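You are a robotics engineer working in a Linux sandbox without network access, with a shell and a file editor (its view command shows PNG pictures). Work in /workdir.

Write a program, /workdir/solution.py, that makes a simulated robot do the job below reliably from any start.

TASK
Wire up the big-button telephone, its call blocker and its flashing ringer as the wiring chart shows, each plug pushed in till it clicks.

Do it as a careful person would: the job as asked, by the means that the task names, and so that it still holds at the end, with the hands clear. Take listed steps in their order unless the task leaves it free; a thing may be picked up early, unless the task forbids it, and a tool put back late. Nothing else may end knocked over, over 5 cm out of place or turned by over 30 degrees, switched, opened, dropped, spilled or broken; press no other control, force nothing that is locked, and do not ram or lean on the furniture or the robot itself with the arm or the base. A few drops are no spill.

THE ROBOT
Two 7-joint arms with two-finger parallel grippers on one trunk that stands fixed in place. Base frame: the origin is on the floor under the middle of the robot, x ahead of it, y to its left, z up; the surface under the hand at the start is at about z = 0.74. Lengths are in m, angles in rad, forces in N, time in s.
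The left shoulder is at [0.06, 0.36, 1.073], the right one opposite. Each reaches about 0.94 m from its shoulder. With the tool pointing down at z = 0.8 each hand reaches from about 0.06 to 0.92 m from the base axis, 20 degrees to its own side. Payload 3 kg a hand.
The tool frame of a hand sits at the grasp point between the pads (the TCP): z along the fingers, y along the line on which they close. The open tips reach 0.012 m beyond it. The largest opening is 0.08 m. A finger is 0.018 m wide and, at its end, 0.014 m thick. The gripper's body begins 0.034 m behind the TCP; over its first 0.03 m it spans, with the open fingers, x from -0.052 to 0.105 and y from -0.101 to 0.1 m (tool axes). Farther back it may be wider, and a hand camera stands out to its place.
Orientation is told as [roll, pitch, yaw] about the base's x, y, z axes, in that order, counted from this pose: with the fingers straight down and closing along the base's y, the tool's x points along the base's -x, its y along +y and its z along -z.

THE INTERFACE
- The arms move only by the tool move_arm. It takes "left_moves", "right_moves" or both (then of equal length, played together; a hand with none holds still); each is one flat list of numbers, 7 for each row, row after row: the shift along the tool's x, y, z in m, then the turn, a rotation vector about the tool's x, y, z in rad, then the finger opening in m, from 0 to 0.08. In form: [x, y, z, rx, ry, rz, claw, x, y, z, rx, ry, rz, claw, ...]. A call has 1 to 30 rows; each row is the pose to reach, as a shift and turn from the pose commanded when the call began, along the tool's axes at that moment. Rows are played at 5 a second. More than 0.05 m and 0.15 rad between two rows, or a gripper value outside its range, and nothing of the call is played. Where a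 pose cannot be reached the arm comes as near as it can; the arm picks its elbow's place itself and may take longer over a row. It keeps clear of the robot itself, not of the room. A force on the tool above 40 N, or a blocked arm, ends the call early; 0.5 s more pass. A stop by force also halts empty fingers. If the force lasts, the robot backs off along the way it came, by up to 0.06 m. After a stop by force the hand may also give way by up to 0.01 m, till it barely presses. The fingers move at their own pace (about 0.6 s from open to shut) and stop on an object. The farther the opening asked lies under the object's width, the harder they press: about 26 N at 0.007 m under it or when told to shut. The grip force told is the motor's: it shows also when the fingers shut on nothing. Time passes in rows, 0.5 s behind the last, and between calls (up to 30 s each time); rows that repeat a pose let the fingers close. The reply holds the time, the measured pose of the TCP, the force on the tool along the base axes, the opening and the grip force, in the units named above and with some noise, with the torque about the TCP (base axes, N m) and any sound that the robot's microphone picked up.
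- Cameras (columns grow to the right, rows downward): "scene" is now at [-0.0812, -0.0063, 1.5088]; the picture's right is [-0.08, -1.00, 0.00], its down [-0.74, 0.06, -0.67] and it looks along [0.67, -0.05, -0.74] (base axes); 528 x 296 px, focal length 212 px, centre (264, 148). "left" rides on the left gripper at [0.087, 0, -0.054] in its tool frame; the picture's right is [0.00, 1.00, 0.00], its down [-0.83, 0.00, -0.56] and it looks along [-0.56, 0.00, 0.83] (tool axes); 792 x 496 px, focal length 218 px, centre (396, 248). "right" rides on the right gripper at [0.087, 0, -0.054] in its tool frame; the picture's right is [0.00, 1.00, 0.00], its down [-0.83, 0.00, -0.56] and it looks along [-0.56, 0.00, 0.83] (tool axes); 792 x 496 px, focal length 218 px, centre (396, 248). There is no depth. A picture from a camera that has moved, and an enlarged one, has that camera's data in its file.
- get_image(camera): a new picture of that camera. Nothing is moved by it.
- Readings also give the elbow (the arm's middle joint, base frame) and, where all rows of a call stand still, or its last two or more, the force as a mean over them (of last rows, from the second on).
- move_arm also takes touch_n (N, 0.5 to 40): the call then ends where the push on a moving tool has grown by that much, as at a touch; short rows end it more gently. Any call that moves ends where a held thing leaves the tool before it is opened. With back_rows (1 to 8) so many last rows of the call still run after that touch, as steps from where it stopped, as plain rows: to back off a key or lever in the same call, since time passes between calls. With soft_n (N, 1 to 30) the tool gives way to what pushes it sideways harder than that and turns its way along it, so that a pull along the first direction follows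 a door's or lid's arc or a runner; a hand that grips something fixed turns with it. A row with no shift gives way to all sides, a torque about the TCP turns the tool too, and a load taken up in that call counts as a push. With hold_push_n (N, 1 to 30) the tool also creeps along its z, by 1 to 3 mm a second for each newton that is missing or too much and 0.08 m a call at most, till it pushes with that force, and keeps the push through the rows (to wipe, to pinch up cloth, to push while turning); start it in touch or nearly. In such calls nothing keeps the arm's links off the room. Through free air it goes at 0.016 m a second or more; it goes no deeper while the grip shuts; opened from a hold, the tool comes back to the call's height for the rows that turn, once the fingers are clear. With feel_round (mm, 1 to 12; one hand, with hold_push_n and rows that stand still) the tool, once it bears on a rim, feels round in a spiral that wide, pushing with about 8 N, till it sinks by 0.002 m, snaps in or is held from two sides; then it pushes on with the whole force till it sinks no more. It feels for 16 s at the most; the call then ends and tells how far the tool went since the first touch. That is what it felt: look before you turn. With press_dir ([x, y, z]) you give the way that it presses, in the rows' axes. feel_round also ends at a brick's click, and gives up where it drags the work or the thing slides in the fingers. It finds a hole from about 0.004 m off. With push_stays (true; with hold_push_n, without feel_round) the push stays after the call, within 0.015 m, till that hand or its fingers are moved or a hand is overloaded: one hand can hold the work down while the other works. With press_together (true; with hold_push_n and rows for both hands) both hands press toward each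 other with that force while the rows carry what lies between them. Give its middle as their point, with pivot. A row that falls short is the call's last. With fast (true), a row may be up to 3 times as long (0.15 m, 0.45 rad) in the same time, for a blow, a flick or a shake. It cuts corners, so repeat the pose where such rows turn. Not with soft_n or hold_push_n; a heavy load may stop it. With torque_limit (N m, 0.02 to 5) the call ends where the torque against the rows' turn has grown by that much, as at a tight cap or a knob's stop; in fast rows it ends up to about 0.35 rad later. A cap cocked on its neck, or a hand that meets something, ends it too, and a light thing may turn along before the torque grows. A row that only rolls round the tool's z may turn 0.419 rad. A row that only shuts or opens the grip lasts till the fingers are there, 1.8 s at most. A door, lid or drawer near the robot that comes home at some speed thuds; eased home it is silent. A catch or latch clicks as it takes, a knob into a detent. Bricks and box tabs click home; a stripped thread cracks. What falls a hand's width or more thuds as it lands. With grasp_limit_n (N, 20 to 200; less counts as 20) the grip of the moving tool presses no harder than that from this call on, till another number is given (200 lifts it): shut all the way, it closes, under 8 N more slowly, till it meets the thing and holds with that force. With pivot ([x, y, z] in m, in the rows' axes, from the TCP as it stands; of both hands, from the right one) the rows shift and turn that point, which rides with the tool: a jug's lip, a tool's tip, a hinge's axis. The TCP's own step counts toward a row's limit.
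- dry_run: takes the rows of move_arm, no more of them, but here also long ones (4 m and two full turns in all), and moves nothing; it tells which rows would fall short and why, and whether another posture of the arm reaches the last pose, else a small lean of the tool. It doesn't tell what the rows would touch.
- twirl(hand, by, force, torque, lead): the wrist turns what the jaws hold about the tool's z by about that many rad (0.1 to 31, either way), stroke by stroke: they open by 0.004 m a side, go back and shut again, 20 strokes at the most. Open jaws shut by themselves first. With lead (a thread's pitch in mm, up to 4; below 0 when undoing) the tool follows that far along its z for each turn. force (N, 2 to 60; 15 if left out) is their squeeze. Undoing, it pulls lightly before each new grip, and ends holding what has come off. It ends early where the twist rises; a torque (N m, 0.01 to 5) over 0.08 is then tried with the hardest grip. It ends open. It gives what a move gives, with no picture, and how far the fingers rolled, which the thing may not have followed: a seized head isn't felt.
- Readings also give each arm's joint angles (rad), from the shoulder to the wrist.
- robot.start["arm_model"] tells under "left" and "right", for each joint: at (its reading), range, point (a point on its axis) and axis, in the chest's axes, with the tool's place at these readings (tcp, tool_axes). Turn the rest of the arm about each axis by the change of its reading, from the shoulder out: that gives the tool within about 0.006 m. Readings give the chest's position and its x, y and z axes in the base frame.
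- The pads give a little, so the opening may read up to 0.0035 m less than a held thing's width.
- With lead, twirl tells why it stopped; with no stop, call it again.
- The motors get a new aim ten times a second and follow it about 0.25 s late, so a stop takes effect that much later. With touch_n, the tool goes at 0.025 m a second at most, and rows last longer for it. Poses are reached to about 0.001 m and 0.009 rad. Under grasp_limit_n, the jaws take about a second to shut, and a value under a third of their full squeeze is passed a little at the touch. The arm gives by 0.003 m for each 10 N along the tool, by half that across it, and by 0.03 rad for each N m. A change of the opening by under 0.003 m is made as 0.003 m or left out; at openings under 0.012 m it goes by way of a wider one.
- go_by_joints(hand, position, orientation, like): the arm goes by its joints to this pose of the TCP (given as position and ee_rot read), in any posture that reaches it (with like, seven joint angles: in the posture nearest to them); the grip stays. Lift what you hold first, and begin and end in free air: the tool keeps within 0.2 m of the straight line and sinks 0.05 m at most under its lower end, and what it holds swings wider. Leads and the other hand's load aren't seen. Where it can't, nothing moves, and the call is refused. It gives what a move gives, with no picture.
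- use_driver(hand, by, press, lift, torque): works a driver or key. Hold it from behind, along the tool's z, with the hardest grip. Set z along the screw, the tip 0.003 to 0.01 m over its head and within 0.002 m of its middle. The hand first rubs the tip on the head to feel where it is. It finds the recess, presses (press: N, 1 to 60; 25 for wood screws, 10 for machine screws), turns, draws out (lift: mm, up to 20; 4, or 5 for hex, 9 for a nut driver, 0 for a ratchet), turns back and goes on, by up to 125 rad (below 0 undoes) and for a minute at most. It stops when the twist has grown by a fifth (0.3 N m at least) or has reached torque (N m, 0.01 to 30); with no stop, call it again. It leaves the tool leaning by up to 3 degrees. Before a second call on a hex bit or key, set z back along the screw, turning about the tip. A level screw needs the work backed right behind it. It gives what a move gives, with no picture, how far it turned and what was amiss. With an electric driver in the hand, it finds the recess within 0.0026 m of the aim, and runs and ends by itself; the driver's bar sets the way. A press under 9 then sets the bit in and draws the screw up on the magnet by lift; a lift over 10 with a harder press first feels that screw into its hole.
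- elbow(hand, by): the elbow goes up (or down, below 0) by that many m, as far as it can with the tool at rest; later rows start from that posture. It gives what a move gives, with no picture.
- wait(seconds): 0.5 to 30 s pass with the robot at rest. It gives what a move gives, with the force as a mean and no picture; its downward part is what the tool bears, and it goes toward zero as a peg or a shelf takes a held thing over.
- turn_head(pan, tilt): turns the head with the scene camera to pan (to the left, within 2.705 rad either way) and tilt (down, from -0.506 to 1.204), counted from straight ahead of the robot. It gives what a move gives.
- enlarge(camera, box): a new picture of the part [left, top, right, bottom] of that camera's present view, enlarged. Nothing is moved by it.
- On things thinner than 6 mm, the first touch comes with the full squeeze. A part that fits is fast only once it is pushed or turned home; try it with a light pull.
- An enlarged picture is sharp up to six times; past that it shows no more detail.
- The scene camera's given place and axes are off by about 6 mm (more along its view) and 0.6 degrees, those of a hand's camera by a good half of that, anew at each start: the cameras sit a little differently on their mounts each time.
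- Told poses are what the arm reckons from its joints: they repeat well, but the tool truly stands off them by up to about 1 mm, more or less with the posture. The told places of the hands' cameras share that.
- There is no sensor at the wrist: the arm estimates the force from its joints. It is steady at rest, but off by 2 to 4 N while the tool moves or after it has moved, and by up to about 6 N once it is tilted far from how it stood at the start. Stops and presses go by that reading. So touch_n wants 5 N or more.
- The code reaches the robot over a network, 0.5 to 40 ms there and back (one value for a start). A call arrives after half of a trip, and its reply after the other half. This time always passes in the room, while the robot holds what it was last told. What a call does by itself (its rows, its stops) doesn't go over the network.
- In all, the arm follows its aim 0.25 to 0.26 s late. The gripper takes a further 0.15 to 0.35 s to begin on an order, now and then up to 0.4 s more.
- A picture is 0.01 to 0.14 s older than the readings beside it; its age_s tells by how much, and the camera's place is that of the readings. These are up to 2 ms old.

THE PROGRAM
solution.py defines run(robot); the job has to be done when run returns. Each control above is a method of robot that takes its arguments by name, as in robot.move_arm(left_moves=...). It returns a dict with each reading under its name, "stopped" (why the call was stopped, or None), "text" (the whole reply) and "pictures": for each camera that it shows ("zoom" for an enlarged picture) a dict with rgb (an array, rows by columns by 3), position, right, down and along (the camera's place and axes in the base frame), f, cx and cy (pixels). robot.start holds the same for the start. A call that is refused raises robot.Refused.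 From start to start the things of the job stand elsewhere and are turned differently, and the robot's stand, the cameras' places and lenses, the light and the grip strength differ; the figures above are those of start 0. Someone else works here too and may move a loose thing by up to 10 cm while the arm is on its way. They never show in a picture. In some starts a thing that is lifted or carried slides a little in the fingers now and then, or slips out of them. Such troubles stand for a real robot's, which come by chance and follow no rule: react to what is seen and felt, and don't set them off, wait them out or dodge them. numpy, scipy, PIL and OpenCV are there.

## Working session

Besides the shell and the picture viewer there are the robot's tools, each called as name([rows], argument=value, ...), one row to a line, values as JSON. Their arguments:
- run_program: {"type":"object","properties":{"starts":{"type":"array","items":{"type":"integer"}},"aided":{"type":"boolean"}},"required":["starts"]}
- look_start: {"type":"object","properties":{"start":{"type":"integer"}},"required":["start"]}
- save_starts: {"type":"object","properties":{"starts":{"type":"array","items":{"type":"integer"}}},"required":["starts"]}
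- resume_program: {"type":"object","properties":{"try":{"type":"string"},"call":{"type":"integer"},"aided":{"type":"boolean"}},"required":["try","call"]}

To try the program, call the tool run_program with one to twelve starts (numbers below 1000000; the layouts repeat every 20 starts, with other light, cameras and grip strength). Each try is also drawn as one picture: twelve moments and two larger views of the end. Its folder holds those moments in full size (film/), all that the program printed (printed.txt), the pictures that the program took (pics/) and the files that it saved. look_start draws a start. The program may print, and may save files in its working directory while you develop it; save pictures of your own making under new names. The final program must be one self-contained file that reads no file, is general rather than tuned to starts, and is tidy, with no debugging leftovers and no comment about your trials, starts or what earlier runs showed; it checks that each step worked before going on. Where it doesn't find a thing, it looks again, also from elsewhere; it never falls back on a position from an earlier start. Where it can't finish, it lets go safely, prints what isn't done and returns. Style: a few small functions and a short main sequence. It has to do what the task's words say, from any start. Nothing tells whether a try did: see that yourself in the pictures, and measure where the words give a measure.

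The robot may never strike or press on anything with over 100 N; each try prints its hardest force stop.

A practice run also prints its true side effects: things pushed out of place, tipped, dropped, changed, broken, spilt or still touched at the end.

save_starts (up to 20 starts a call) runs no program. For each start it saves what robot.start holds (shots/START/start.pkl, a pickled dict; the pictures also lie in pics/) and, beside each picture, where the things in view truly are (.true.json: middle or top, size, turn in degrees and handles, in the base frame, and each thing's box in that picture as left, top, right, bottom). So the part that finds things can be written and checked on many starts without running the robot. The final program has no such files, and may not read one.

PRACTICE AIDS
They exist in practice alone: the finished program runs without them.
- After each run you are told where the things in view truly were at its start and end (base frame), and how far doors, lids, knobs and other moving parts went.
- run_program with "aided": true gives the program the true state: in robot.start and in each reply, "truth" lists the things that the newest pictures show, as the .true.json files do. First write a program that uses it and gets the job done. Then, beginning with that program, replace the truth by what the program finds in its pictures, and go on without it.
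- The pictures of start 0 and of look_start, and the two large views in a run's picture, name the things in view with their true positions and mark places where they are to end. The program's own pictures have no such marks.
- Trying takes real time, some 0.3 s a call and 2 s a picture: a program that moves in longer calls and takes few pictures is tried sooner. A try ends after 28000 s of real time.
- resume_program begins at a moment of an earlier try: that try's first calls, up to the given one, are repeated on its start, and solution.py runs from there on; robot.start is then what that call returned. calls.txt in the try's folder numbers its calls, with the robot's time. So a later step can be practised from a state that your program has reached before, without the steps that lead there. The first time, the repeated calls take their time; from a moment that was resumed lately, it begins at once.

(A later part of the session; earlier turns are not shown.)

```bash
cd /workdir && cat build.sh && wc -l src/*.py && cat src/a_base.py
```

```text
cd /workdir && cat src/a_base.py src/b_map.py src/c_act.py src/dev.py > solution.py && python3 -m py_compile solution.py
  373 src/a_base.py
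  136 src/b_map.py
  383 src/c_act.py
   47 src/dev.py
  939 total
"""Wire up the big-button telephone, its call blocker and its flashing ringer."""
import contextlib
import itertools
from collections import namedtuple

import cv2
import numpy as np
from scipy.ndimage import gaussian_filter, map_coordinates
from scipy.optimize import least_squares
from scipy.spatial.transform import Rotation

UP = np.array([0.0, 0.0, 1.0])
TOOL_DOWN = np.diag([-1.0, 1.0, -1.0])
CAMERA_IN_TOOL = np.array([0.087, 0.0, -0.054])
TABLE_Z = 0.74
TRAVEL_Z = TABLE_Z + 0.125

# The five devices stand in one row with their fronts flush. Places are given in the row's
# frame: s to the right of the line terminal's socket, d out from the fronts, h above the table.
SOCKET_H = 0.030
DEVICE_H = 0.056
PLUG_H, CABLE_WIDTH = 0.006, 0.004
TABLE_S, TABLE_D = (-0.185, 1.05), 0.248
Socket = namedtuple("Socket", "name lead s face")  # face: brightness of the front against the rim
SOCKETS = [
    Socket("line terminal LINE", "grey", 0.0, 1.2),
    Socket("call blocker LINE", "grey", 0.104, 0.3),
    Socket("call blocker PHONE", "white", 0.150, 0.3),
    Socket("call blocker 6 V", "black", 0.196, 0.3),
    Socket("power block 6 V", "black", 0.291, 0.8),
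    Socket("power block 9 V", "red", 0.339, 0.8),
    Socket("telephone LINE", "white", 0.465, 1.2),
    Socket("telephone BELL", "blue", 0.555, 1.2),
    Socket("flashing ringer BELL", "blue", 0.692, 1.2),
    Socket("flashing ringer 9 V", "red", 0.748, 1.2),
]

# The devices' tops as coloured patches: from s, to s, from depth, to depth (mm), colour.
WOOD = (150, 85, 50)
TELEPHONE_TOP = [(410, 610, 0, 188, (200, 192, 165))] + [
    (423 + 36 * i, 454 + 36 * i, 34 + 36 * j, 64 + 36 * j, (140, 140, 142)) for i in range(3) for j in range(4)]
FIXED_TOPS = [
    (-34, 34, 0, 50, (215, 210, 200)),
    (80, 220, 0, 80, (70, 70, 70)), (93, 164, 30, 70, (160, 175, 145)), (179, 211, 34, 66, (190, 60, 60)),
    (265, 365, 0, 62, (125, 125, 128)), (287, 347, 28, 54, (195, 195, 195)),
    (660, 780, 0, 76, (205, 205, 200)), (730, 770, 30, 70, (215, 130, 40)),
]

# The leads, those with the smallest loops first: length, width of a plug's body, length of its
# metal tip, and the size of the mouth that takes it.
Lead = namedtuple("Lead", "length width tip mouth")
LEADS = {
    "black": Lead(0.31, 0.012, 0.010, (0.0066, 0.0066)),
    "grey": Lead(0.30, 0.015, 0.014, (0.0130, 0.0091)),
    "blue": Lead(0.33, 0.012, 0.015, (0.0043, 0.0043)),
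    "white": Lead(0.51, 0.015, 0.014, (0.0130, 0.0091)),
    "red": Lead(0.61, 0.012, 0.010, (0.0066, 0.0066)),
}
LEAD_TONES = {"grey": (0.49, -1.03, 0), "white": (0.9, -0.94, 0), "black": (-0.42, -0.91, 0),
              "red": (-0.32, 0.05, 0.83), "blue": (0.05, -1.84, 0.16)}
WOOD_TONES = [(0, 0, 0), (-0.6, 0, 0), (-0.3, -0.25, 0), (0.25, -0.3, 0), (0.5, -0.5, 0)]  # plain, shaded, shining


class Setback(Exception):
    """A step did not work out; the scene has to be looked at afresh."""


def heading(angle):
    return np.array([np.cos(angle), np.sin(angle), 0.0])


def wrap(angle):
    return (angle + np.pi) % (2 * np.pi) - np.pi


def attitude(yaw, tilt):
    """Tool axes with the camera behind the heading and the fingers tilted forward."""
    return Rotation.from_euler("yz", [-tilt, yaw]).as_matrix() @ TOOL_DOWN


# ---------------------------------------------------------------- cameras and arms

class View:
    """A picture with its camera, corrected by the error of the camera's mount."""

    def __init__(self, picture, error=np.zeros(4)):
        axes = np.array([picture["right"], picture["down"], picture["along"]])
        self.rgb = picture["rgb"]
        self.position = picture["position"] + error[:3] @ axes
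        self.axes = Rotation.from_rotvec([0, 0, error[3]]).as_matrix() @ axes
        self.f = picture["f"]
        self.centre = np.array([picture["cx"], picture["cy"]]) - 0.5

    def project(self, points):
        local = (points - self.position) @ self.axes.T
        return self.f * local[..., :2] / np.maximum(local[..., 2:], 1e-3) + self.centre

    def rectify(self, points):
        """The colours seen at a grid of points."""
        return cv2.remap(self.rgb, self.project(points).astype(np.float32), None, cv2.INTER_LINEAR,
                         borderMode=cv2.BORDER_REPLICATE).astype(np.float32)

    def shows(self, points):
        """Which points lie in the picture, short of the hand's own fingers."""
        column, line = np.moveaxis(self.project(points), -1, 0)
        return (line > 0) & (line < self.centre[1] + 0.25 * self.f) & (column > 0) & (column < self.rgb.shape[1] - 1)

    def sample(self, image, points):
        pixels = self.project(points)
        return map_coordinates(image, [pixels[..., 1], pixels[..., 0]], order=1, mode="nearest")


def mosaic(views, points):
    """The colours at a grid of points, each taken from the nearest camera."""
    nearest = np.argmin([np.linalg.norm(points - view.position, axis=-1) for view in views], axis=0)
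    return np.choose(nearest[..., None], [view.rectify(points) for view in views])


class Hand:
    """One arm with its gripper and camera."""

    def __init__(self, robot, name):
        self.robot, self.name = robot, name
        self.side = 1 if name == "left" else -1
        self.reading = robot.start
        self.yaw = self.tilt = 0.0
        self.opening = 0.08
        self.clicked = False
        self.camera_error = np.zeros(4)

    def read(self, key):
        return np.array(self.reading[f"{self.name}_{key}"])

    @property
    def position(self):
        return self.read("position")

    @property
    def axes(self):
        return Rotation.from_euler("xyz", self.read("ee_rot")).as_matrix() @ TOOL_DOWN

    def rows(self, poses):
        here, axes = self.position, self.axes
        return [[*axes.T @ (position - here), *Rotation.from_matrix(axes.T @ attitude(yaw, tilt)).as_rotvec(),
                 self.opening] for position, yaw, tilt in poses]

    def play(self, rows, **options):
        self.reading = self.robot.move_arm(**{f"{self.name}_moves": np.ravel(rows).tolist()}, **options)
        self.clicked = self.clicked or "snap" in (self.reading.get("heard") or "")
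        return self.reading["stopped"]

    def reaches(self, poses):
        reply = self.robot.dry_run(**{f"{self.name}_moves": np.ravel(self.rows(poses)).tolist()})
        return "fall short" not in reply["text"]

    def go(self, position, yaw=None, tilt=None, step=0.035, rest=0):
        """Move along a straight line through free air."""
        start = np.r_[self.position, self.yaw, self.tilt]
        end = np.r_[position, self.yaw if yaw is None else yaw, self.tilt if tilt is None else tilt]
        count = int(max(np.linalg.norm((end - start)[:3]) / step, np.linalg.norm((end - start)[3:]) / 0.11)) + 1
        path = np.r_[np.linspace(start, end, count + 1)[1:], np.tile(end, (rest, 1))]
        for part in np.array_split(path, len(path) // 22 + 1):
            stopped = self.play(self.rows((pose[:3], *pose[3:]) for pose in part))
            if stopped or np.linalg.norm(self.position - part[-1, :3]) > 0.006:
                roll, pitch, yaw = self.read("ee_rot")
                self.yaw, self.tilt = self.yaw + wrap(yaw - self.yaw), -pitch
                note("short", self.reading["text"][-420:].replace("\n", " "), self.read("joint angles"))
                raise Setback(f"the {self.name} hand did not arrive")
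            self.yaw, self.tilt = part[-1, 3:]

    def travel(self, position, yaw, tilt, rest=0):
        """Go over the top of everything on the table."""
        if self.position[2] < TRAVEL_Z - 0.005:
            self.go(np.r_[self.position[:2], TRAVEL_Z])
        if position[2] < TRAVEL_Z:
            self.go(np.r_[position[:2], TRAVEL_Z], yaw, tilt)
        self.go(position, yaw, tilt, rest=rest)

    def unwind(self, position, yaw):
        """Bring the arm back to its plain posture, with the fingers straight down."""
        self.reading = self.robot.go_by_joints(hand=self.name, position=position.tolist(), orientation=[0, 0, yaw],
                                               like=[0, 0.1, 0, 2.2, 0, 1, 0])
        self.yaw, self.tilt = yaw, 0.0

    def shift(self, offset, rows=1, rest=0, **options):
        """Shift the commanded pose in equal steps; returns why it stopped early, if it did."""
        steps = np.minimum(np.arange(1, rows + rest + 1) / rows, 1)
        return self.play([[*self.axes.T @ offset * part, 0, 0, 0, self.opening] for part in steps], **options)

    def grip(self, opening):
        self.opening = opening
        self.shift(np.zeros(3), rest=3)
        return float(self.read("finger_gap"))

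    def look(self, point=None, zoom=1):
        """A picture of this hand's camera, enlarged round a point if one is given."""
        if point is None:
            return View(self.robot.get_image(camera=self.name)["pictures"][self.name], self.camera_error)
        return View(self.enlarge(point, zoom), self.camera_error)

    def enlarge(self, point, zoom):
        first = self.robot.start["pictures"][self.name]
        lens_axes = np.array([[0, 1, 0], [-0.827, 0, -0.562], [-0.562, 0, 0.827]])
        local = lens_axes @ (self.axes.T @ (point - self.position) - CAMERA_IN_TOOL) - self.camera_error[:3]
        size = np.array(first["rgb"].shape[1::-1])
        half = size / 2 / zoom
        middle = np.clip(first["f"] * local[:2] / local[2] + size / 2, half, size - half)
        box = np.r_[middle - half, middle + half].round().astype(int).tolist()
        return self.robot.enlarge(camera=self.name, box=box)["pictures"]["zoom"]


def pad_borders(gap, outward):
    """Points (tool frame) along the four borders between the black pads and the light fingers."""
    t = np.linspace(0, 1, 14)[:, None]
    lines = []
    for side in (1, -1):
        y = gap / 2 + outward
        lines.append([0.0086, side * (y + 0.0094), -0.004] + t * [0, 0, 0.012])
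        lines.append([-0.007, side * (y + 0.0080), -0.0063] + t * [0.013, 0, 0])
    return np.array(lines)


def calibrate(hand):
    """Find the error of the camera's mount from where the open hand's own pads appear."""
    picture = hand.enlarge(hand.position, 2.4)
    grey = gaussian_filter(picture["rgb"].mean(2), 0.7)

    def borders(outward):
        return pad_borders(0.08, outward) @ hand.axes.T + hand.position

    view = View(picture)
    trials = np.array(list(itertools.product(range(-11, 12), range(-11, 12), range(-20, 21)))) / 1000
    shifts = (trials @ view.axes)[:, None, None]
    light, dark = (view.sample(np.log(grey + 10), borders(outward) - shifts) for outward in (0.001, -0.001))
    contrast = np.clip(light - dark, -1, 0.6).mean(2)
    error = np.r_[trials[np.argmax(contrast.mean(1) + contrast.min(1))], 0]
    offsets = np.linspace(-0.0012, 0.0012, 49)
    for _ in range(3):
        view = View(picture, error)
        across = np.array([borders(outward) for outward in offsets])
        weight = np.maximum(np.gradient(view.sample(grey, across), axis=0), 1e-3)[..., None] ** 3
        seen = view.project((across * weight).sum(0) / weight.sum(0))

        def misses(trial):
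            lines = View(picture, trial).project(borders(0))
            along = lines[:, -1:] - lines[:, :1]
            normal = along[..., ::-1] * [1, -1] / np.linalg.norm(along, axis=2, keepdims=True)
            return ((seen - lines) * normal).sum(2).ravel()

        fit = least_squares(misses, error, loss="soft_l1", f_scale=0.3, x_scale=[1e-3, 1e-3, 1e-3, 1e-2])
        error = fit.x
    if np.median(abs(fit.fun)) > 0.6:
        raise Setback(f"the {hand.name} camera could not make out its own fingers")
    hand.camera_error = error


# ---------------------------------------------------------------- the row of devices

class Row:
    """The frame of the device fronts; yaw is the heading of a plug that goes into them."""

    def __init__(self, origin, yaw):
        self.origin, self.yaw = origin, yaw
        self.axes = np.array([heading(yaw - np.pi / 2), -heading(yaw), UP])

    def point(self, s, d, h=0.0):
        return self.origin + np.stack(np.broadcast_arrays(s, d, h), -1) @ self.axes

    def place(self, point):
        return (point - self.origin) @ self.axes.T


def match_tops(views, patches, deep, around, reach, turns):
    """The row frame, within reach of a guess, in which the coloured patches fit the pictures best."""
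    cell = 0.003
    corners = np.array([patch[:4] for patch in patches]) / 1000
    s = np.arange(corners[:, 0].min() - 0.02, corners[:, 1].max() + 0.02, cell)
    depth = np.arange(0, deep, cell)
    template = np.tile(np.float32(WOOD), (len(depth), len(s), 1))
    for (left, right, near, far), patch in zip(corners, patches):
        template[np.ix_((depth >= near) & (depth < far), (s >= left) & (s < right))] = patch[4]
    margin = int(reach / cell)
    wide_s, wide_depth = (axis[0] + cell * np.arange(-margin, len(axis) + margin) for axis in (s, depth))
    best = (-1, None)
    for turn in turns:
        row = Row(around.origin, around.yaw + turn)
        row.origin = row.origin + around.point(s.mean(), 0) - row.point(s.mean(), 0)
        grid = row.point(wide_s[None], -wide_depth[:, None], DEVICE_H)
        fit = cv2.matchTemplate(mosaic(views, grid), template, cv2.TM_CCOEFF_NORMED)
        i, j = np.unravel_index(fit.argmax(), fit.shape)
        if fit[i, j] > best[0]:
            best = fit[i, j], Row(row.point((j - margin) * cell, (margin - i) * cell), row.yaw)
    return best


def sight_socket(hand, socket, guess, row, zoom, reach):
    """The camera's place and the point of the front's plane where it sees the socket's mouth."""
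    cell = 0.00015
    kind = LEADS[socket.lead]
    view = hand.look(guess, zoom)

    def grid(half_width, half_height):
        return np.meshgrid(*(cell * np.arange(-int(half / cell), int(half / cell) + 1)
                             for half in (half_width, half_height)))

    u, v = grid(*np.add(kind.mouth, 0.006) / 2)
    if kind.mouth[0] == kind.mouth[1]:
        outside = np.hypot(u, v) - kind.mouth[0] / 2
    else:
        outside = np.maximum(abs(u) - kind.mouth[0] / 2, abs(v) - kind.mouth[1] / 2)
    template = np.interp(outside, [-0.0002, 0.0002, 0.0004, 0.0008], [0.15, 1, 1, socket.face])
    wide_u, wide_v = grid(u.max() + reach, v.max() + 0.007)
    points = guess + wide_u[..., None] * row.axes[0] + wide_v[..., None] * UP
    front = view.rectify(points).mean(2)
    fit = cv2.matchTemplate(front, template.astype(np.float32), cv2.TM_CCOEFF_NORMED)
    i, j = np.unravel_index(fit.argmax(), fit.shape)
    note("socket", socket.name, fit[i, j], image=front if fit[i, j] < 0.8 else None)
    if fit[i, j] < 0.65:
        return None
    return view.position, points[i + len(u) // 2, j + u.shape[1] // 2]


def locate_socket(hand, socket, row):
    """Triangulate a socket's mouth from two sides, and from more if those disagree."""
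    guess = row.point(socket.s, 0, SOCKET_H)
    hand.opening = 0.08
    rays, move = [], hand.travel
    for aside, out in ((0.035, 0.07), (-0.035, 0.07), (0.05, 0.09), (-0.05, 0.09), (0.0, 0.08)):
        station = row.point(socket.s - aside * hand.side, out, 0.085)
        move(station, row.yaw, 0.2, rest=2)
        move = hand.go
        ray = sight_socket(hand, socket, guess, row, 4, 0.02)
        if ray is None:
            continue
        for other in rays:
            mouth, miss = meet(ray, other)
            apart = np.linalg.norm(ray[0] - other[0]) > 0.045
            note("meet", socket.name, miss, row.place(mouth))
            if apart and miss < 0.001 and np.linalg.norm(mouth - guess) < 0.025:
                return mouth
        rays.append(ray)
    raise Setback(f"{socket.name} was not found")


def meet(first, second):
    """The point nearest to two rays, each given by two points, and how far they pass apart."""
    (a, b), (c, d) = first, second
    t, u = np.linalg.lstsq(np.c_[b - a, c - d], c - a, rcond=None)[0]
    p, q = a + t * (b - a), c + u * (d - c)
    return (p + q) / 2, np.linalg.norm(p - q)


def find_row(hands):
    """Find the devices by their tops, then fix the row's frame by its two outermost sockets."""
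    for x, height in ((0.63, 1.05), (0.55, 1.08), (0.68, 1.08)):
        for hand in hands[::-1]:
            hand.travel(np.array([x, 0.2 * hand.side, height]), 0.0, 0.05, rest=1)
        views = [hand.look() for hand in hands]
        fit, row = match_tops(views, FIXED_TOPS + TELEPHONE_TOP, 0.1,
                              Row(np.array([0.7, 0.37, TABLE_Z]), 0.0), 0.27, np.radians(np.arange(-24, 24.1, 1)))
        note("row", fit, row.origin, row.yaw)
        if fit < 0.4:
            continue
        try:
            ends = [locate_socket(hands[0], SOCKETS[0], row), locate_socket(hands[1], SOCKETS[-1], row)]
        except Setback:
            continue
        along = ends[1] - ends[0]
        note("ends", ends, np.linalg.norm(along))
        if abs(np.linalg.norm(along) - SOCKETS[-1].s) < 0.008:
            origin = np.r_[ends[0][:2], (ends[0][2] + ends[1][2]) / 2 - SOCKET_H]
            return Row(origin, np.arctan2(along[0], -along[1]))
    raise Setback("the devices were not found")
```

```bash
cd /workdir && cat src/b_map.py
```

```text
def find_telephone(hand, row):
    """The telephone is loose and stands askew: its own frame, from its top."""
    hand.opening = 0.08
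    for s, d in ((0.51, 0.03), (0.46, 0.08), (0.56, 0.08)):
        hand.travel(row.point(s, d, 0.24), row.yaw, 0.1, rest=1)
        fit, frame = match_tops([hand.look()], TELEPHONE_TOP, 0.21, row, 0.11, np.radians(np.arange(-30, 30.1, 1)))
        note("phone", fit, row.place(frame.point(0.51, 0)), frame.yaw - row.yaw)
        if fit > 0.45:
            return frame
    raise Setback("the telephone was not found")


# ---------------------------------------------------------------- the leads on the table

Part = namedtuple("Part", "lead centre yaw width")  # a plug's body, headed like its tip, or a piece of cable


def tones(rgb):
    """Brightness, red against blue, and both against green, on a logarithmic scale."""
    return np.log(rgb + 8) @ np.float32([[0, 1, 1], [1, 0, -2], [0, -1, 1]])


def shares(tone):
    """How likely a tone, counted from that of the wood, is each lead's colour."""
    known = np.float32(list(LEAD_TONES.values()) + WOOD_TONES)
    misfit = (((tone[..., None, :] - known) / np.float32([0.2, 0.2, 0.15])) ** 2).sum(-1)
    likely = np.exp((misfit.min(-1, keepdims=True) - misfit) / 2)
    return dict(zip(LEAD_TONES, np.moveaxis(likely / likely.sum(-1, keepdims=True), -1, 0)))


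def plug_template(kind):
    """Weights, in millimetre cells round a plug, for its own colour and for anything but wood."""
    along, across = np.meshgrid(np.arange(-44, 45), abs(np.arange(-14, 15)))
    side, tip, pin = 500 * kind.width, 13 + 1000 * kind.tip, 500 * kind.mouth[0] - 0.5

    def zone(start, end, inner, outer):
        inside = (along >= start) & (along <= end) & (across >= inner) & (across <= outer)
        return np.float32(inside / inside.sum())

    beyond = zone(tip + 2, tip + 14, 0, 3)
    own = (zone(-13, 13, 0, side - 0.5) - 0.6 * zone(-13, 13, side + 1, side + 4) - 0.3 * zone(-22, -14, 5, side + 1)
           - 0.1 * zone(14, 20, pin + 1, side + 1) + 0.3 * zone(-44, -14, 0, 2) - 0.3 * beyond)
    return own, 0.2 * zone(14, tip - 1, 0, pin - 1) - 0.1 * beyond


class Map:
    """The table in front of the devices as seen from above, in millimetre cells."""

    def __init__(self, views, row, phone):
        self.row, self.views = row, views
        points = row.point(np.arange(*TABLE_S, 0.001)[None], np.arange(0, TABLE_D, 0.001)[:, None], PLUG_H)
        s, d, _ = np.moveaxis(phone.place(points), -1, 0)
        bare = (d > 0.003) | (abs(s - 0.51) > 0.105)
        tone = np.zeros(points.shape, np.float32)
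        nearest = np.full(bare.shape, np.inf)
        self.woods = []
        for view in views:
            seen = bare & view.shows(points)
            distance = np.linalg.norm((points - view.position)[..., :2], axis=-1)
            picture = tones(view.rectify(points))
            self.woods.append(np.median(picture[seen & (distance < 0.22)], axis=0))
            better = seen & (distance < nearest)
            tone[better], nearest[better] = picture[better] - self.woods[-1], distance[better]
        self.colours = shares(tone)
        chroma = cv2.GaussianBlur(tone, (0, 0), 0.8)[..., 1:]
        ground = np.dstack([cv2.medianBlur(np.clip(128 + 60 * layer, 0, 255).astype(np.uint8), 45) / 60 - 128 / 60
                            for layer in np.moveaxis(chroma, -1, 0)])
        off = np.maximum(ground[..., 0] - chroma[..., 0], chroma[..., 1] - ground[..., 1])
        self.things = np.clip((off - 0.2) / 0.2, 0, 1).astype(np.float32)
        self.tone, self.fits = tone, {}

    def patch(self, layer, centre, yaw, along, across):
        """A layer on a grid (mm) laid out from a centre along a heading."""
        points = centre + (along[None, :, None] * heading(yaw) + across[:, None, None] * heading(yaw + np.pi / 2)) / 1000
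        cells = (self.row.place(points)[..., :2] - [TABLE_S[0], 0]) * 1000
        return cv2.remap(layer, cells.astype(np.float32), None, cv2.INTER_LINEAR)

    def cell(self, column, line):
        return self.row.point(TABLE_S[0] + column / 1000, line / 1000, PLUG_H)

    def plugs(self, lead):
        """The plugs of a lead that lie on the table, the clearest first."""
        blobs = cv2.GaussianBlur(self.colours[lead], (0, 0), 4)
        found = []
        while len(found) < 8 and blobs.max() > 0.5:
            peak = cv2.minMaxLoc(blobs)[3]
            cv2.circle(blobs, peak, 18, 0, -1)
            found.append(self.fit_plug(lead, self.cell(*peak)))
        plugs = []
        for fit, plug in sorted(found, key=lambda pair: -pair[0]):
            if fit > 0.75 and all(np.linalg.norm(plug.centre - other.centre) > 0.02 for other in plugs):
                plugs.append(plug)
                self.fits[id(plug)] = fit
        return plugs

    def fit_plug(self, lead, near):
        layers = list(zip((self.colours[lead], self.things), plug_template(LEADS[lead])))

        def place(yaw):
            fit = sum(cv2.matchTemplate(self.patch(layer, near, yaw, np.arange(-58, 59), np.arange(-19, 20)),
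                                        weights, cv2.TM_CCORR) for layer, weights in layers)
            _, best, _, (j, i) = cv2.minMaxLoc(fit)
            return best, yaw, near + ((j - 14) * heading(yaw) + (i - 5) * heading(yaw + np.pi / 2)) / 1000

        rough = max(map(place, np.radians(np.arange(0, 360, 6))))[1]
        fit, yaw, centre = max(map(place, rough + np.radians(np.arange(-5, 6))))
        return fit, Part(lead, centre, wrap(yaw), LEADS[lead].width)

    def cable(self, lead):
        """Straight, thin pieces of a lead."""
        core = cv2.GaussianBlur(self.colours[lead], (0, 0), 1.2)
        cells = np.argwhere(core > 0.5)[:, ::-1]
        pieces, unvisited = [], np.ones(len(cells), bool)
        while unvisited.any():
            distance = np.linalg.norm(cells - cells[unvisited][0], axis=1)
            unvisited &= distance > 8
            near = cells[distance < 11]
            if len(near) > 35:
                spread, axes = np.linalg.eigh(np.cov(near.T))
                along = axes[:, 1] @ self.row.axes[:2]
                if spread[0] < 3.5 and spread[1] > 25:
                    pieces.append(Part(lead, self.cell(*near.mean(0)), np.arctan2(along[1], along[0]), CABLE_WIDTH))
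        return pieces

    def clutter(self, part):
        """How much lies where the fingers would come down beside a part; about 1 for a cable."""
        beside = 500 * part.width + np.arange(2.5, 18)
        others = self.things * (1 - self.colours[part.lead])
        return self.patch(others, part.centre, part.yaw, np.arange(-15, 7), np.r_[-beside, beside]).sum() / 100

    def seated(self, lead, points):
        """How much of a lead's colour shows at some points above the table."""
        best = np.argmin([np.linalg.norm(view.position - points.mean(0)) for view in self.views])
        return shares(tones(self.views[best].rectify(points[None])) - self.woods[best])[lead].mean()
```

```bash
cd /workdir && cat src/c_act.py
```

```text
# ---------------------------------------------------------------- the bench

TILTS = (0.12, 0.3)  # forward tilts of the fingers; the greater reaches farther and clears the handset
HOLD_BACK = 0.005  # the TCP grips this far behind the middle of a plug's body
LANE_D, CARRY_H = 0.135, 0.055
PROBES = [(0, 0), (0, -2.2), (0, 2.2), (0, -4.4), (0, 4.4), (2, 0), (-2, 0), (0, 6.6), (0, -6.6)]  # mm aside, up
GRIPPER = np.array([(x, y, -0.034) for x in (-0.018, 0.018) for y in np.arange(-0.1, 0.101, 0.005)]
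                   + [(x, y, z) for x, z in ((-0.052, -0.046), (0.087, -0.041)) for y in (-0.018, 0, 0.018)]
                   + [(x, y, z) for x in (-0.009, 0.009) for y, z in
                      ((-0.026, 0.012), (0, 0.012), (0.026, 0.012), (-0.045, -0.012), (0.045, -0.012))])


class Bench:
    """The hands, where the devices stand and which sockets have their plugs."""

    def __init__(self, robot):
        self.hands = [Hand(robot, "left"), Hand(robot, "right")]
        self.row = self.phone = None
        self.wired = set()
        self.failures = []

    def frame(self, socket):
        return self.phone if socket.name.startswith("telephone") else self.row

    def open_sockets(self, lead):
        return [socket for socket in SOCKETS if socket.lead == lead and socket not in self.wired]

    def anchor(self, lead):
        """Where the cable leaves the socket if just one end of the lead is plugged in."""
        ends = [socket for socket in self.wired if socket.lead == lead]
        return self.frame(ends[0]).point(ends[0].s, 0.036, PLUG_H) if ends else None

    def clearance(self, position, yaw, tilt):
        """How far the gripper stays off the devices and the plugs in them."""
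        row, phone = self.row, self.phone
        blocks = [(row, -0.034, 0.034, 0, 0.058), (row, 0.08, 0.365, 0, 0.062), (row, 0.66, 0.78, 0, 0.06),
                  (row, 0.73, 0.77, -0.03, 0.09), (phone, 0.41, 0.61, 0, 0.06), (phone, 0.545, 0.595, -0.008, 0.092)]
        blocks += [(self.frame(socket), socket.s - 0.008, socket.s + 0.008, 0.036, 0.035) for socket in self.wired]
        points = position + GRIPPER @ attitude(yaw, tilt).T
        gaps = []
        for frame, left, right, front, top in blocks:
            s, d, h = frame.place(points).T
            gaps.append(np.max([left - s, s - right, d - front, h - top], axis=0).min())
        return min(gaps)

    def hemmed_in(self, part, margin=0.005):
        return self.clearance(*grasp_pose(part, TILTS[0])) < margin

    def withdraw(self, hand):
        """Lift a hand away from the devices and untwist its arm if need be."""
        s, d, h = self.row.place(hand.position)
        away = self.row.point(s, max(d, 0.17), 0.2)
        if h < 0.17:
            with contextlib.suppress(Setback):
                hand.travel(away, self.row.yaw, 0.0)
        if abs(hand.read("joint angles")[[2, 4]]).max() > 0.8:
            note("unwind", hand.name, hand.read("joint angles"))
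            hand.unwind(away, self.row.yaw)

    def survey(self):
        """Map the table from four places; the hands end up out of each other's way."""
        views = []
        for hand in sorted(self.hands, key=lambda hand: abs(self.row.place(hand.position)[0] - 0.375)):
            self.withdraw(hand)
            hand.opening = 0.08
            for s in 0.375 - hand.side * np.array([0.15, 0.44]):
                hand.travel(self.row.point(s, 0.06, 0.18), self.row.yaw, -0.2, rest=1)
                views.append(hand.look(self.row.point(s, 0.145), 1.6))
        return Map(views, self.row, self.phone)


# ---------------------------------------------------------------- handling

def tips_below(tilt):
    return 0.012 * np.cos(tilt) + 0.009 * abs(np.sin(tilt))


def grasp_pose(part, tilt):
    return part.centre - HOLD_BACK * heading(part.yaw) + (tips_below(tilt) + 0.001 - PLUG_H) * UP, part.yaw, tilt


def hover_pose(part):
    return np.r_[(part.centre + 0.055 * heading(part.yaw))[:2], TRAVEL_Z], part.yaw, -0.05


def seated_pose(frame, mouth, tilt):
    return mouth - (0.013 + HOLD_BACK) * heading(frame.yaw) + (tips_below(tilt) + 0.001 - PLUG_H) * UP, frame.yaw, tilt


def touch_down(hand, position, yaw, tilt):
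    """Lower the fingertips till they touch; returns how far above the table that was."""
    hand.go(position + 0.02 * UP, yaw, tilt)
    if not hand.shift(-0.023 * UP, rows=12, touch_n=6):
        hand.shift(-0.002 * UP, rows=2, touch_n=5)
    return hand.position[2] + 0.001 - position[2]


def pick(bench, hand, part, tilt):
    """Look at a part from close above, take it by its sides and lift it; returns the height of the grip."""
    hand.opening = part.width + 0.008
    hand.travel(*hover_pose(part), rest=1)
    close = Map([hand.look(part.centre, 1.6)], bench.row, bench.phone)
    if part.width == CABLE_WIDTH:
        seen = [piece._replace(yaw=part.yaw + wrap(2 * (piece.yaw - part.yaw)) / 2) for piece in close.cable(part.lead)]
    else:
        seen = [plug._replace(yaw=part.yaw + wrap(plug.yaw - part.yaw)) for plug in close.plugs(part.lead)]
    found = min(seen, key=lambda other: np.linalg.norm(other.centre - part.centre), default=None)
    note("close", found and (bench.row.place(found.centre), found.yaw - bench.row.yaw, close.clutter(found)), image=crop_map(close, seen, part))
    if (not found or np.linalg.norm(found.centre - part.centre) > 0.02 or abs(found.yaw - part.yaw) > 0.6
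            or bench.hemmed_in(found, 0.002)):
        raise Setback(f"the {part.lead} lead does not lie as it seemed")
    position, yaw, tilt = grasp_pose(found, tilt)
    hand.go(position + 0.06 * UP, yaw, tilt)
    excess = touch_down(hand, position, yaw, tilt)
    if excess > 0.4 * part.width + 0.0005:
        note("excess", excess)
        raise Setback(f"something is in the way of the fingers at the {part.lead} lead")
    hand.shift(0.0007 * UP)
    gap = hand.grip(0)
    note("grip", excess, gap, hand.read("gripper_force"), bench.row.place(hand.position))
    if abs(gap + 0.001 - part.width) > 0.002:
        raise Setback(f"the fingers did not close on the {part.lead} lead")
    s, d, h = bench.row.place(hand.position)
    hand.go(bench.row.point(s, d, CARRY_H), step=0.02)
    return h


def put_down(bench, hand):
    """Set what the hand holds on the table, clear of the devices, and lift the open fingers off it."""
    if hand.opening == 0 and hand.read("finger_gap") > 0.002:
        hand.shift((0.017 - bench.row.place(hand.position)[2]) * UP, rows=14, touch_n=6)
    if hand.opening < 0.02:
        hand.grip(0.022)
    with contextlib.suppress(Setback):
        hand.go(np.r_[hand.position[:2], max(hand.position[2], TRAVEL_Z)])


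def carry(bench, hand, position, yaw):
    """Take the held plug low along the lane in front of the devices."""
    s, d, _ = bench.row.place(hand.position)
    if d < LANE_D - 0.01:
        hand.go(bench.row.point(s, LANE_D, CARRY_H), step=0.025)
    hand.go(position, yaw, step=0.025)


def probe(hand, frame, home, tip, offset):
    """Offer the plug gently, a little off the socket's middle; returns how far its tip went in."""
    ahead = heading(frame.yaw)
    hand.shift(min((home - hand.position) @ ahead - tip - 0.005, 0) * ahead)
    for _ in range(2):
        hand.go(home - (tip + 0.006) * ahead + np.array(offset) @ frame.axes[::2] / 1000, rest=1)
    hand.shift((tip + 0.005) * ahead, rows=9, touch_n=9)
    note("probe", offset, frame.place(hand.position) - frame.place(home), hand.read("contact_force"))
    return tip - (home - hand.position) @ ahead


def insert(hand, frame, home, tip):
    """Feel the held plug's tip into the mouth and push till it clicks."""
    ahead = heading(frame.yaw)
    hand.go(np.r_[(home - (tip + 0.01) * ahead)[:2], hand.position[2]])
    hand.clicked = False
    depths = {}
    for offset in PROBES:
        depths[offset] = probe(hand, frame, home, tip, offset)
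        if hand.clicked or depths[offset] > 0.0028:
            break
    else:
        probe(hand, frame, home, tip, max(depths, key=depths.get))
    peak = 0
    while not hand.clicked and (hand.position - home) @ ahead < 0.035 and -hand.read("contact_force") @ ahead < 32:
        if hand.shift(0.0013 * ahead, rest=1):
            break
        peak = max(peak, -hand.read("contact_force") @ ahead)
    note("push", hand.clicked, frame.place(hand.position) - frame.place(home), peak, hand.read("contact_force"))
    return hand.clicked


def connect(bench, hand, plug, socket, tilt):
    """Find the socket, fetch the plug and click it in."""
    frame, tip = bench.frame(socket), LEADS[plug.lead].tip
    mouth = locate_socket(hand, socket, frame)
    grip_h = pick(bench, hand, plug, tilt)
    home = seated_pose(frame, mouth, tilt)[0]
    home[2] = bench.row.origin[2] + grip_h + SOCKET_H - PLUG_H
    lane = frame.point(socket.s, LANE_D, CARRY_H)
    carry(bench, hand, lane, frame.yaw)
    if not insert(hand, frame, home, tip):
        hand.go(home - (tip + 0.01) * heading(frame.yaw), step=0.01)
        hand.go(frame.point(socket.s, 0.11, CARRY_H))
        raise Setback(f"the plug did not click into {socket.name}")
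    bench.wired.add(socket)
    hand.grip(plug.width + 0.009)
    hand.go(np.r_[(hand.position - 0.01 * heading(frame.yaw))[:2], TRAVEL_Z])


def rake(bench, plug):
    """Draw a plug away from the devices with the backs of the shut fingers."""
    row, tilt = bench.row, 0.4
    out = row.axes[1]
    start = plug.centre - 0.02 * out + (tips_below(tilt) + 0.001 - PLUG_H) * UP
    while bench.clearance(start, row.yaw, tilt) < 0.003:
        start = start + 0.001 * out
    moved = plug._replace(yaw=plug.yaw + np.clip(2 * (plug.yaw - row.yaw), -0.3, 0.3) * (abs(plug.yaw - row.yaw) < 1.3))
    while bench.hemmed_in(moved, 0.02) and row.place(moved.centre)[1] < 0.18:
        moved = moved._replace(centre=moved.centre + 0.002 * out)
    way = ((moved.centre - start) @ out - 0.01) * out
    hand = bench.hands[int(start[1] < 0)]
    hand.opening = 0
    hand.travel(start + 0.06 * UP, row.yaw, tilt)
    excess = touch_down(hand, start, row.yaw, tilt)
    if excess > 0.005:
        stopped = hand.shift(way, rows=16, hold_push_n=5)
    else:
        hand.shift(0.001 * UP)
        stopped = hand.shift(way, rows=16, touch_n=12)
    note("rake", plug.lead, row.place(start), way @ out, excess, stopped)
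    hand.go(np.r_[(hand.position - 0.002 * out)[:2], TRAVEL_Z])


# ---------------------------------------------------------------- choosing

def crowded(part, plugs):
    """Whether a finger would come down on another plug."""
    axes = np.array([heading(part.yaw), heading(part.yaw + np.pi / 2)])
    for other in plugs:
        line = other.centre + np.linspace(-0.012, 0.018, 7)[:, None] * heading(other.yaw)
        along, across = abs((line - part.centre) @ axes.T + [HOLD_BACK, 0]).T - other.width / 2
        if ((along < 0.009) & (across < part.width / 2 + 0.016)).any():
            return True
    return False


def without(plugs, plug):
    return [other for other in plugs if other is not plug]


def tug_moves(bench, table, plug, others):
    """Ways to shift a plug by its cable to where it is easy to take, the best first."""
    row, anchor = bench.row, bench.anchor(plug.lead)
    grips = []
    for piece in table.cable(plug.lead):
        distance = np.linalg.norm(piece.centre - plug.centre)
        raised = anchor is not None and np.linalg.norm(piece.centre - anchor) < 0.08
        for end_on in (piece, piece._replace(yaw=wrap(piece.yaw + np.pi))):
            if distance > 0.03 and abs(end_on.yaw - row.yaw) < 2 and not (raised or bench.hemmed_in(end_on)):
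                grips.append((15 * distance + 2 * table.clutter(end_on) + 5 * crowded(end_on, others), end_on))
    moves = []
    for cost, piece in sorted(grips, key=lambda grip: grip[0])[:5]:
        for far, way, turn in itertools.product((0.03, 0.06, 0.1, 0.15), np.arange(12) * np.pi / 6, (0, -0.6, 0.6, -1.2, 1.2)):
            target = piece._replace(centre=piece.centre + far * heading(way), yaw=piece.yaw + turn)
            laid = plug._replace(centre=target.centre + Rotation.from_rotvec(turn * UP).apply(plug.centre - piece.centre),
                                 yaw=wrap(plug.yaw + turn))
            s, d, _ = row.place(laid.centre)
            slack = LEADS[plug.lead].length - 0.08 - np.linalg.norm(piece.centre - plug.centre)
            taut = anchor is not None and (np.linalg.norm(target.centre - anchor)
                                           > max(slack, np.linalg.norm(piece.centre - anchor)))
            if (-0.14 < s < 0.9 and 0.06 < d < 0.21 and row.place(target.centre)[1] < 0.23 and not taut
                    and not bench.hemmed_in(target) and not bench.hemmed_in(laid, 0.015)):
                moves.append((cost + 6 * far + 0.4 * abs(turn) + table.clutter(laid) + 5 * crowded(laid, others)
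                              + 5 * max(abs(laid.yaw - row.yaw) - 1.5, 0), piece, target))
    return sorted(moves, key=lambda move: move[0])


def tug(bench, table, plug, others):
    """Pinch the cable behind a plug that cannot be taken, and lay the plug elsewhere."""
    for cost, piece, target in tug_moves(bench, table, plug, others)[:40]:
        for hand in bench.hands[::1 if piece.centre[1] > 0 else -1]:
            if hand.reaches([hover_pose(piece), grasp_pose(piece, 0.0), grasp_pose(target, 0.0)]):
                note("tug", cost, bench.row.place(piece.centre), piece.yaw, bench.row.place(target.centre), target.yaw)
                pick(bench, hand, piece, 0.0)
                hand.go(np.r_[grasp_pose(target, 0.0)[0][:2], hand.position[2]], target.yaw, step=0.015)
                return put_down(bench, hand)
    raise Setback(f"the {plug.lead} lead offers no hold")


def hidden_end(bench, table, lead):
    """Where the end of a lead must be that has left the open table."""
    anchor, pieces = bench.anchor(lead), table.cable(lead)
    if not pieces:
        raise Setback(f"the {lead} lead is not in sight")
    root = np.mean([piece.centre for piece in pieces], axis=0) if anchor is None else anchor
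    last = max(pieces, key=lambda piece: np.linalg.norm(piece.centre - root))
    yaw = wrap(last.yaw + np.pi * (heading(last.yaw) @ (last.centre - root) < 0))
    return Part(lead, last.centre + 0.06 * heading(yaw), yaw, LEADS[lead].width)


def move_lead(bench, hand, plug, s, yaw):
    note("move", hand.name, s, yaw)
    pick(bench, hand, plug, TILTS[0])
    carry(bench, hand, bench.row.point(s, LANE_D + 0.015, CARRY_H), yaw)
    put_down(bench, hand)


def socket_for(bench, plug, plugs):
    """The left end of a lead goes to its left socket, so that the cable does not cross itself."""
    sockets = bench.open_sockets(plug.lead)
    mates = [other for other in without(plugs, plug) if other.lead == plug.lead]
    return sockets[-1] if mates and (plug.centre - mates[0].centre) @ bench.row.axes[0] > 0 else sockets[0]


def work_on(bench, table, plug, plugs):
    """Take one plug a step nearer to its socket."""
    row, others, sockets = bench.row, without(plugs, plug), bench.open_sockets(plug.lead)
    failed = sum(old.lead == plug.lead and np.linalg.norm(old.centre - plug.centre) < 0.01 for old in bench.failures)
    if bench.hemmed_in(plug) and failed % 3 != 2:
        bench.failures.append(plug)
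        return rake(bench, plug)
    hands = [hand for hand in bench.hands if hand.reaches([hover_pose(plug), grasp_pose(plug, TILTS[0])])]
    if not hands or bench.hemmed_in(plug) or (crowded(plug, others) + failed) % 2:
        return tug(bench, table, plug, others)
    if len(sockets) == 2 and all(other.lead != plug.lead for other in others):
        middle = (sockets[0].s + sockets[1].s) / 2
        side = 1 if row.place(plug.centre - 0.15 * heading(plug.yaw))[0] > middle else -1
        hand = max(hands, key=lambda hand: hand.side * (0.375 - middle + 0.2 * side))
        return move_lead(bench, hand, plug, middle - 0.2 * side, row.yaw + 1.3 * side)
    socket = socket_for(bench, plug, plugs)
    frame = bench.frame(socket)
    mouth = frame.point(socket.s, 0, SOCKET_H)
    for hand, tilt in itertools.product(sorted(hands, key=lambda hand: -hand.side * mouth[1]), TILTS):
        seated = seated_pose(frame, mouth, tilt)
        path = [hover_pose(plug), grasp_pose(plug, tilt), (frame.point(socket.s, LANE_D, CARRY_H), frame.yaw, tilt),
                (seated[0] + 0.02 * heading(frame.yaw), frame.yaw, tilt)]
        if bench.clearance(*seated) > 0.0025 and hand.reaches(path):
            note("connect", hand.name, socket.name, tilt)
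            connect(bench, hand, plug, socket, tilt)
            if frame is bench.phone:
                bench.phone = find_telephone(hand, row)
            return
    move_lead(bench, hands[0], plug, row.place(np.array([mouth[0], 0, 0]))[0], row.yaw)


def effort(bench, table, plug, plugs):
    """Begun leads come first, then those that lie near the devices, and plugs that lie free."""
    ends = [other for other in plugs if other.lead == plug.lead]
    socket = socket_for(bench, plug, plugs)
    backwards = (plug.centre - bench.frame(socket).point(socket.s, 0.1)) @ heading(plug.yaw)
    return (0.5 * list(LEADS).index(plug.lead) - 8 * (bench.anchor(plug.lead) is not None)
            + 12 * min(bench.row.place(end.centre)[1] for end in ends) + 5 * max(backwards, 0)
            + table.clutter(plug) + 3 * crowded(plug, without(plugs, plug)) + 1.5 * bench.hemmed_in(plug)
            + sum(old.lead == plug.lead and 1 + (np.linalg.norm(old.centre - plug.centre) < 0.01) for old in bench.failures))


def step(bench, table):
    """Do the most promising next thing."""
    plugs = [plug for lead in LEADS for plug in table.plugs(lead)[:len(bench.open_sockets(lead))]]
    note("survey", image=draw_map(table, plugs)[0], data=([vdict(v) for v in table.views], vars(bench.row), vars(bench.phone), [tuple(s) for s in bench.wired]))
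    lost = [hidden_end(bench, table, lead) for lead in LEADS
            if bench.open_sockets(lead) and all(plug.lead != lead for plug in plugs)]
    plug = min(plugs + lost, key=lambda plug: effort(bench, table, plug, plugs + lost))
    note("chosen", plug.lead, bench.row.place(plug.centre), plug.yaw - bench.row.yaw, effort(bench, table, plug, plugs + lost), len(lost))
    try:
        if any(plug is end for end in lost):
            tug(bench, table, plug, plugs)
        else:
            work_on(bench, table, plug, plugs)
    except Setback:
        bench.failures.append(plug)
        raise


def run(robot):
    robot = Spy(robot)
    bench = Bench(robot)
    for hand in bench.hands:
        calibrate(hand)
    bench.row = find_row(bench.hands)
    bench.phone = find_telephone(bench.hands[1], bench.row)
    for _ in range(MAX_STEPS):
        try:
            table = bench.survey()
            note("seated", [(s.lead, round(float(table.seated(s.lead, bench.frame(s).point(s.s, np.linspace(0.016, 0.03, 8), 0.033))), 2)) for s in SOCKETS if s in bench.wired],
                 "open", max([0] + [round(float(table.seated(s.lead, bench.frame(s).point(s.s, np.linspace(0.016, 0.03, 8), 0.033))), 2) for s in SOCKETS if s not in bench.wired]))
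            if len(bench.wired) == len(SOCKETS):
                break
            step(bench, table)
        except Setback as setback:
            note("SETBACK", setback)
            for hand in bench.hands:
                put_down(bench, hand)
    note("end", len(bench.wired), image=draw_map(table)[0], data=([vdict(v) for v in table.views], vars(bench.row), vars(bench.phone), [tuple(s) for s in bench.wired]))
    print("Not done:", len(SOCKETS) - len(bench.wired))
```

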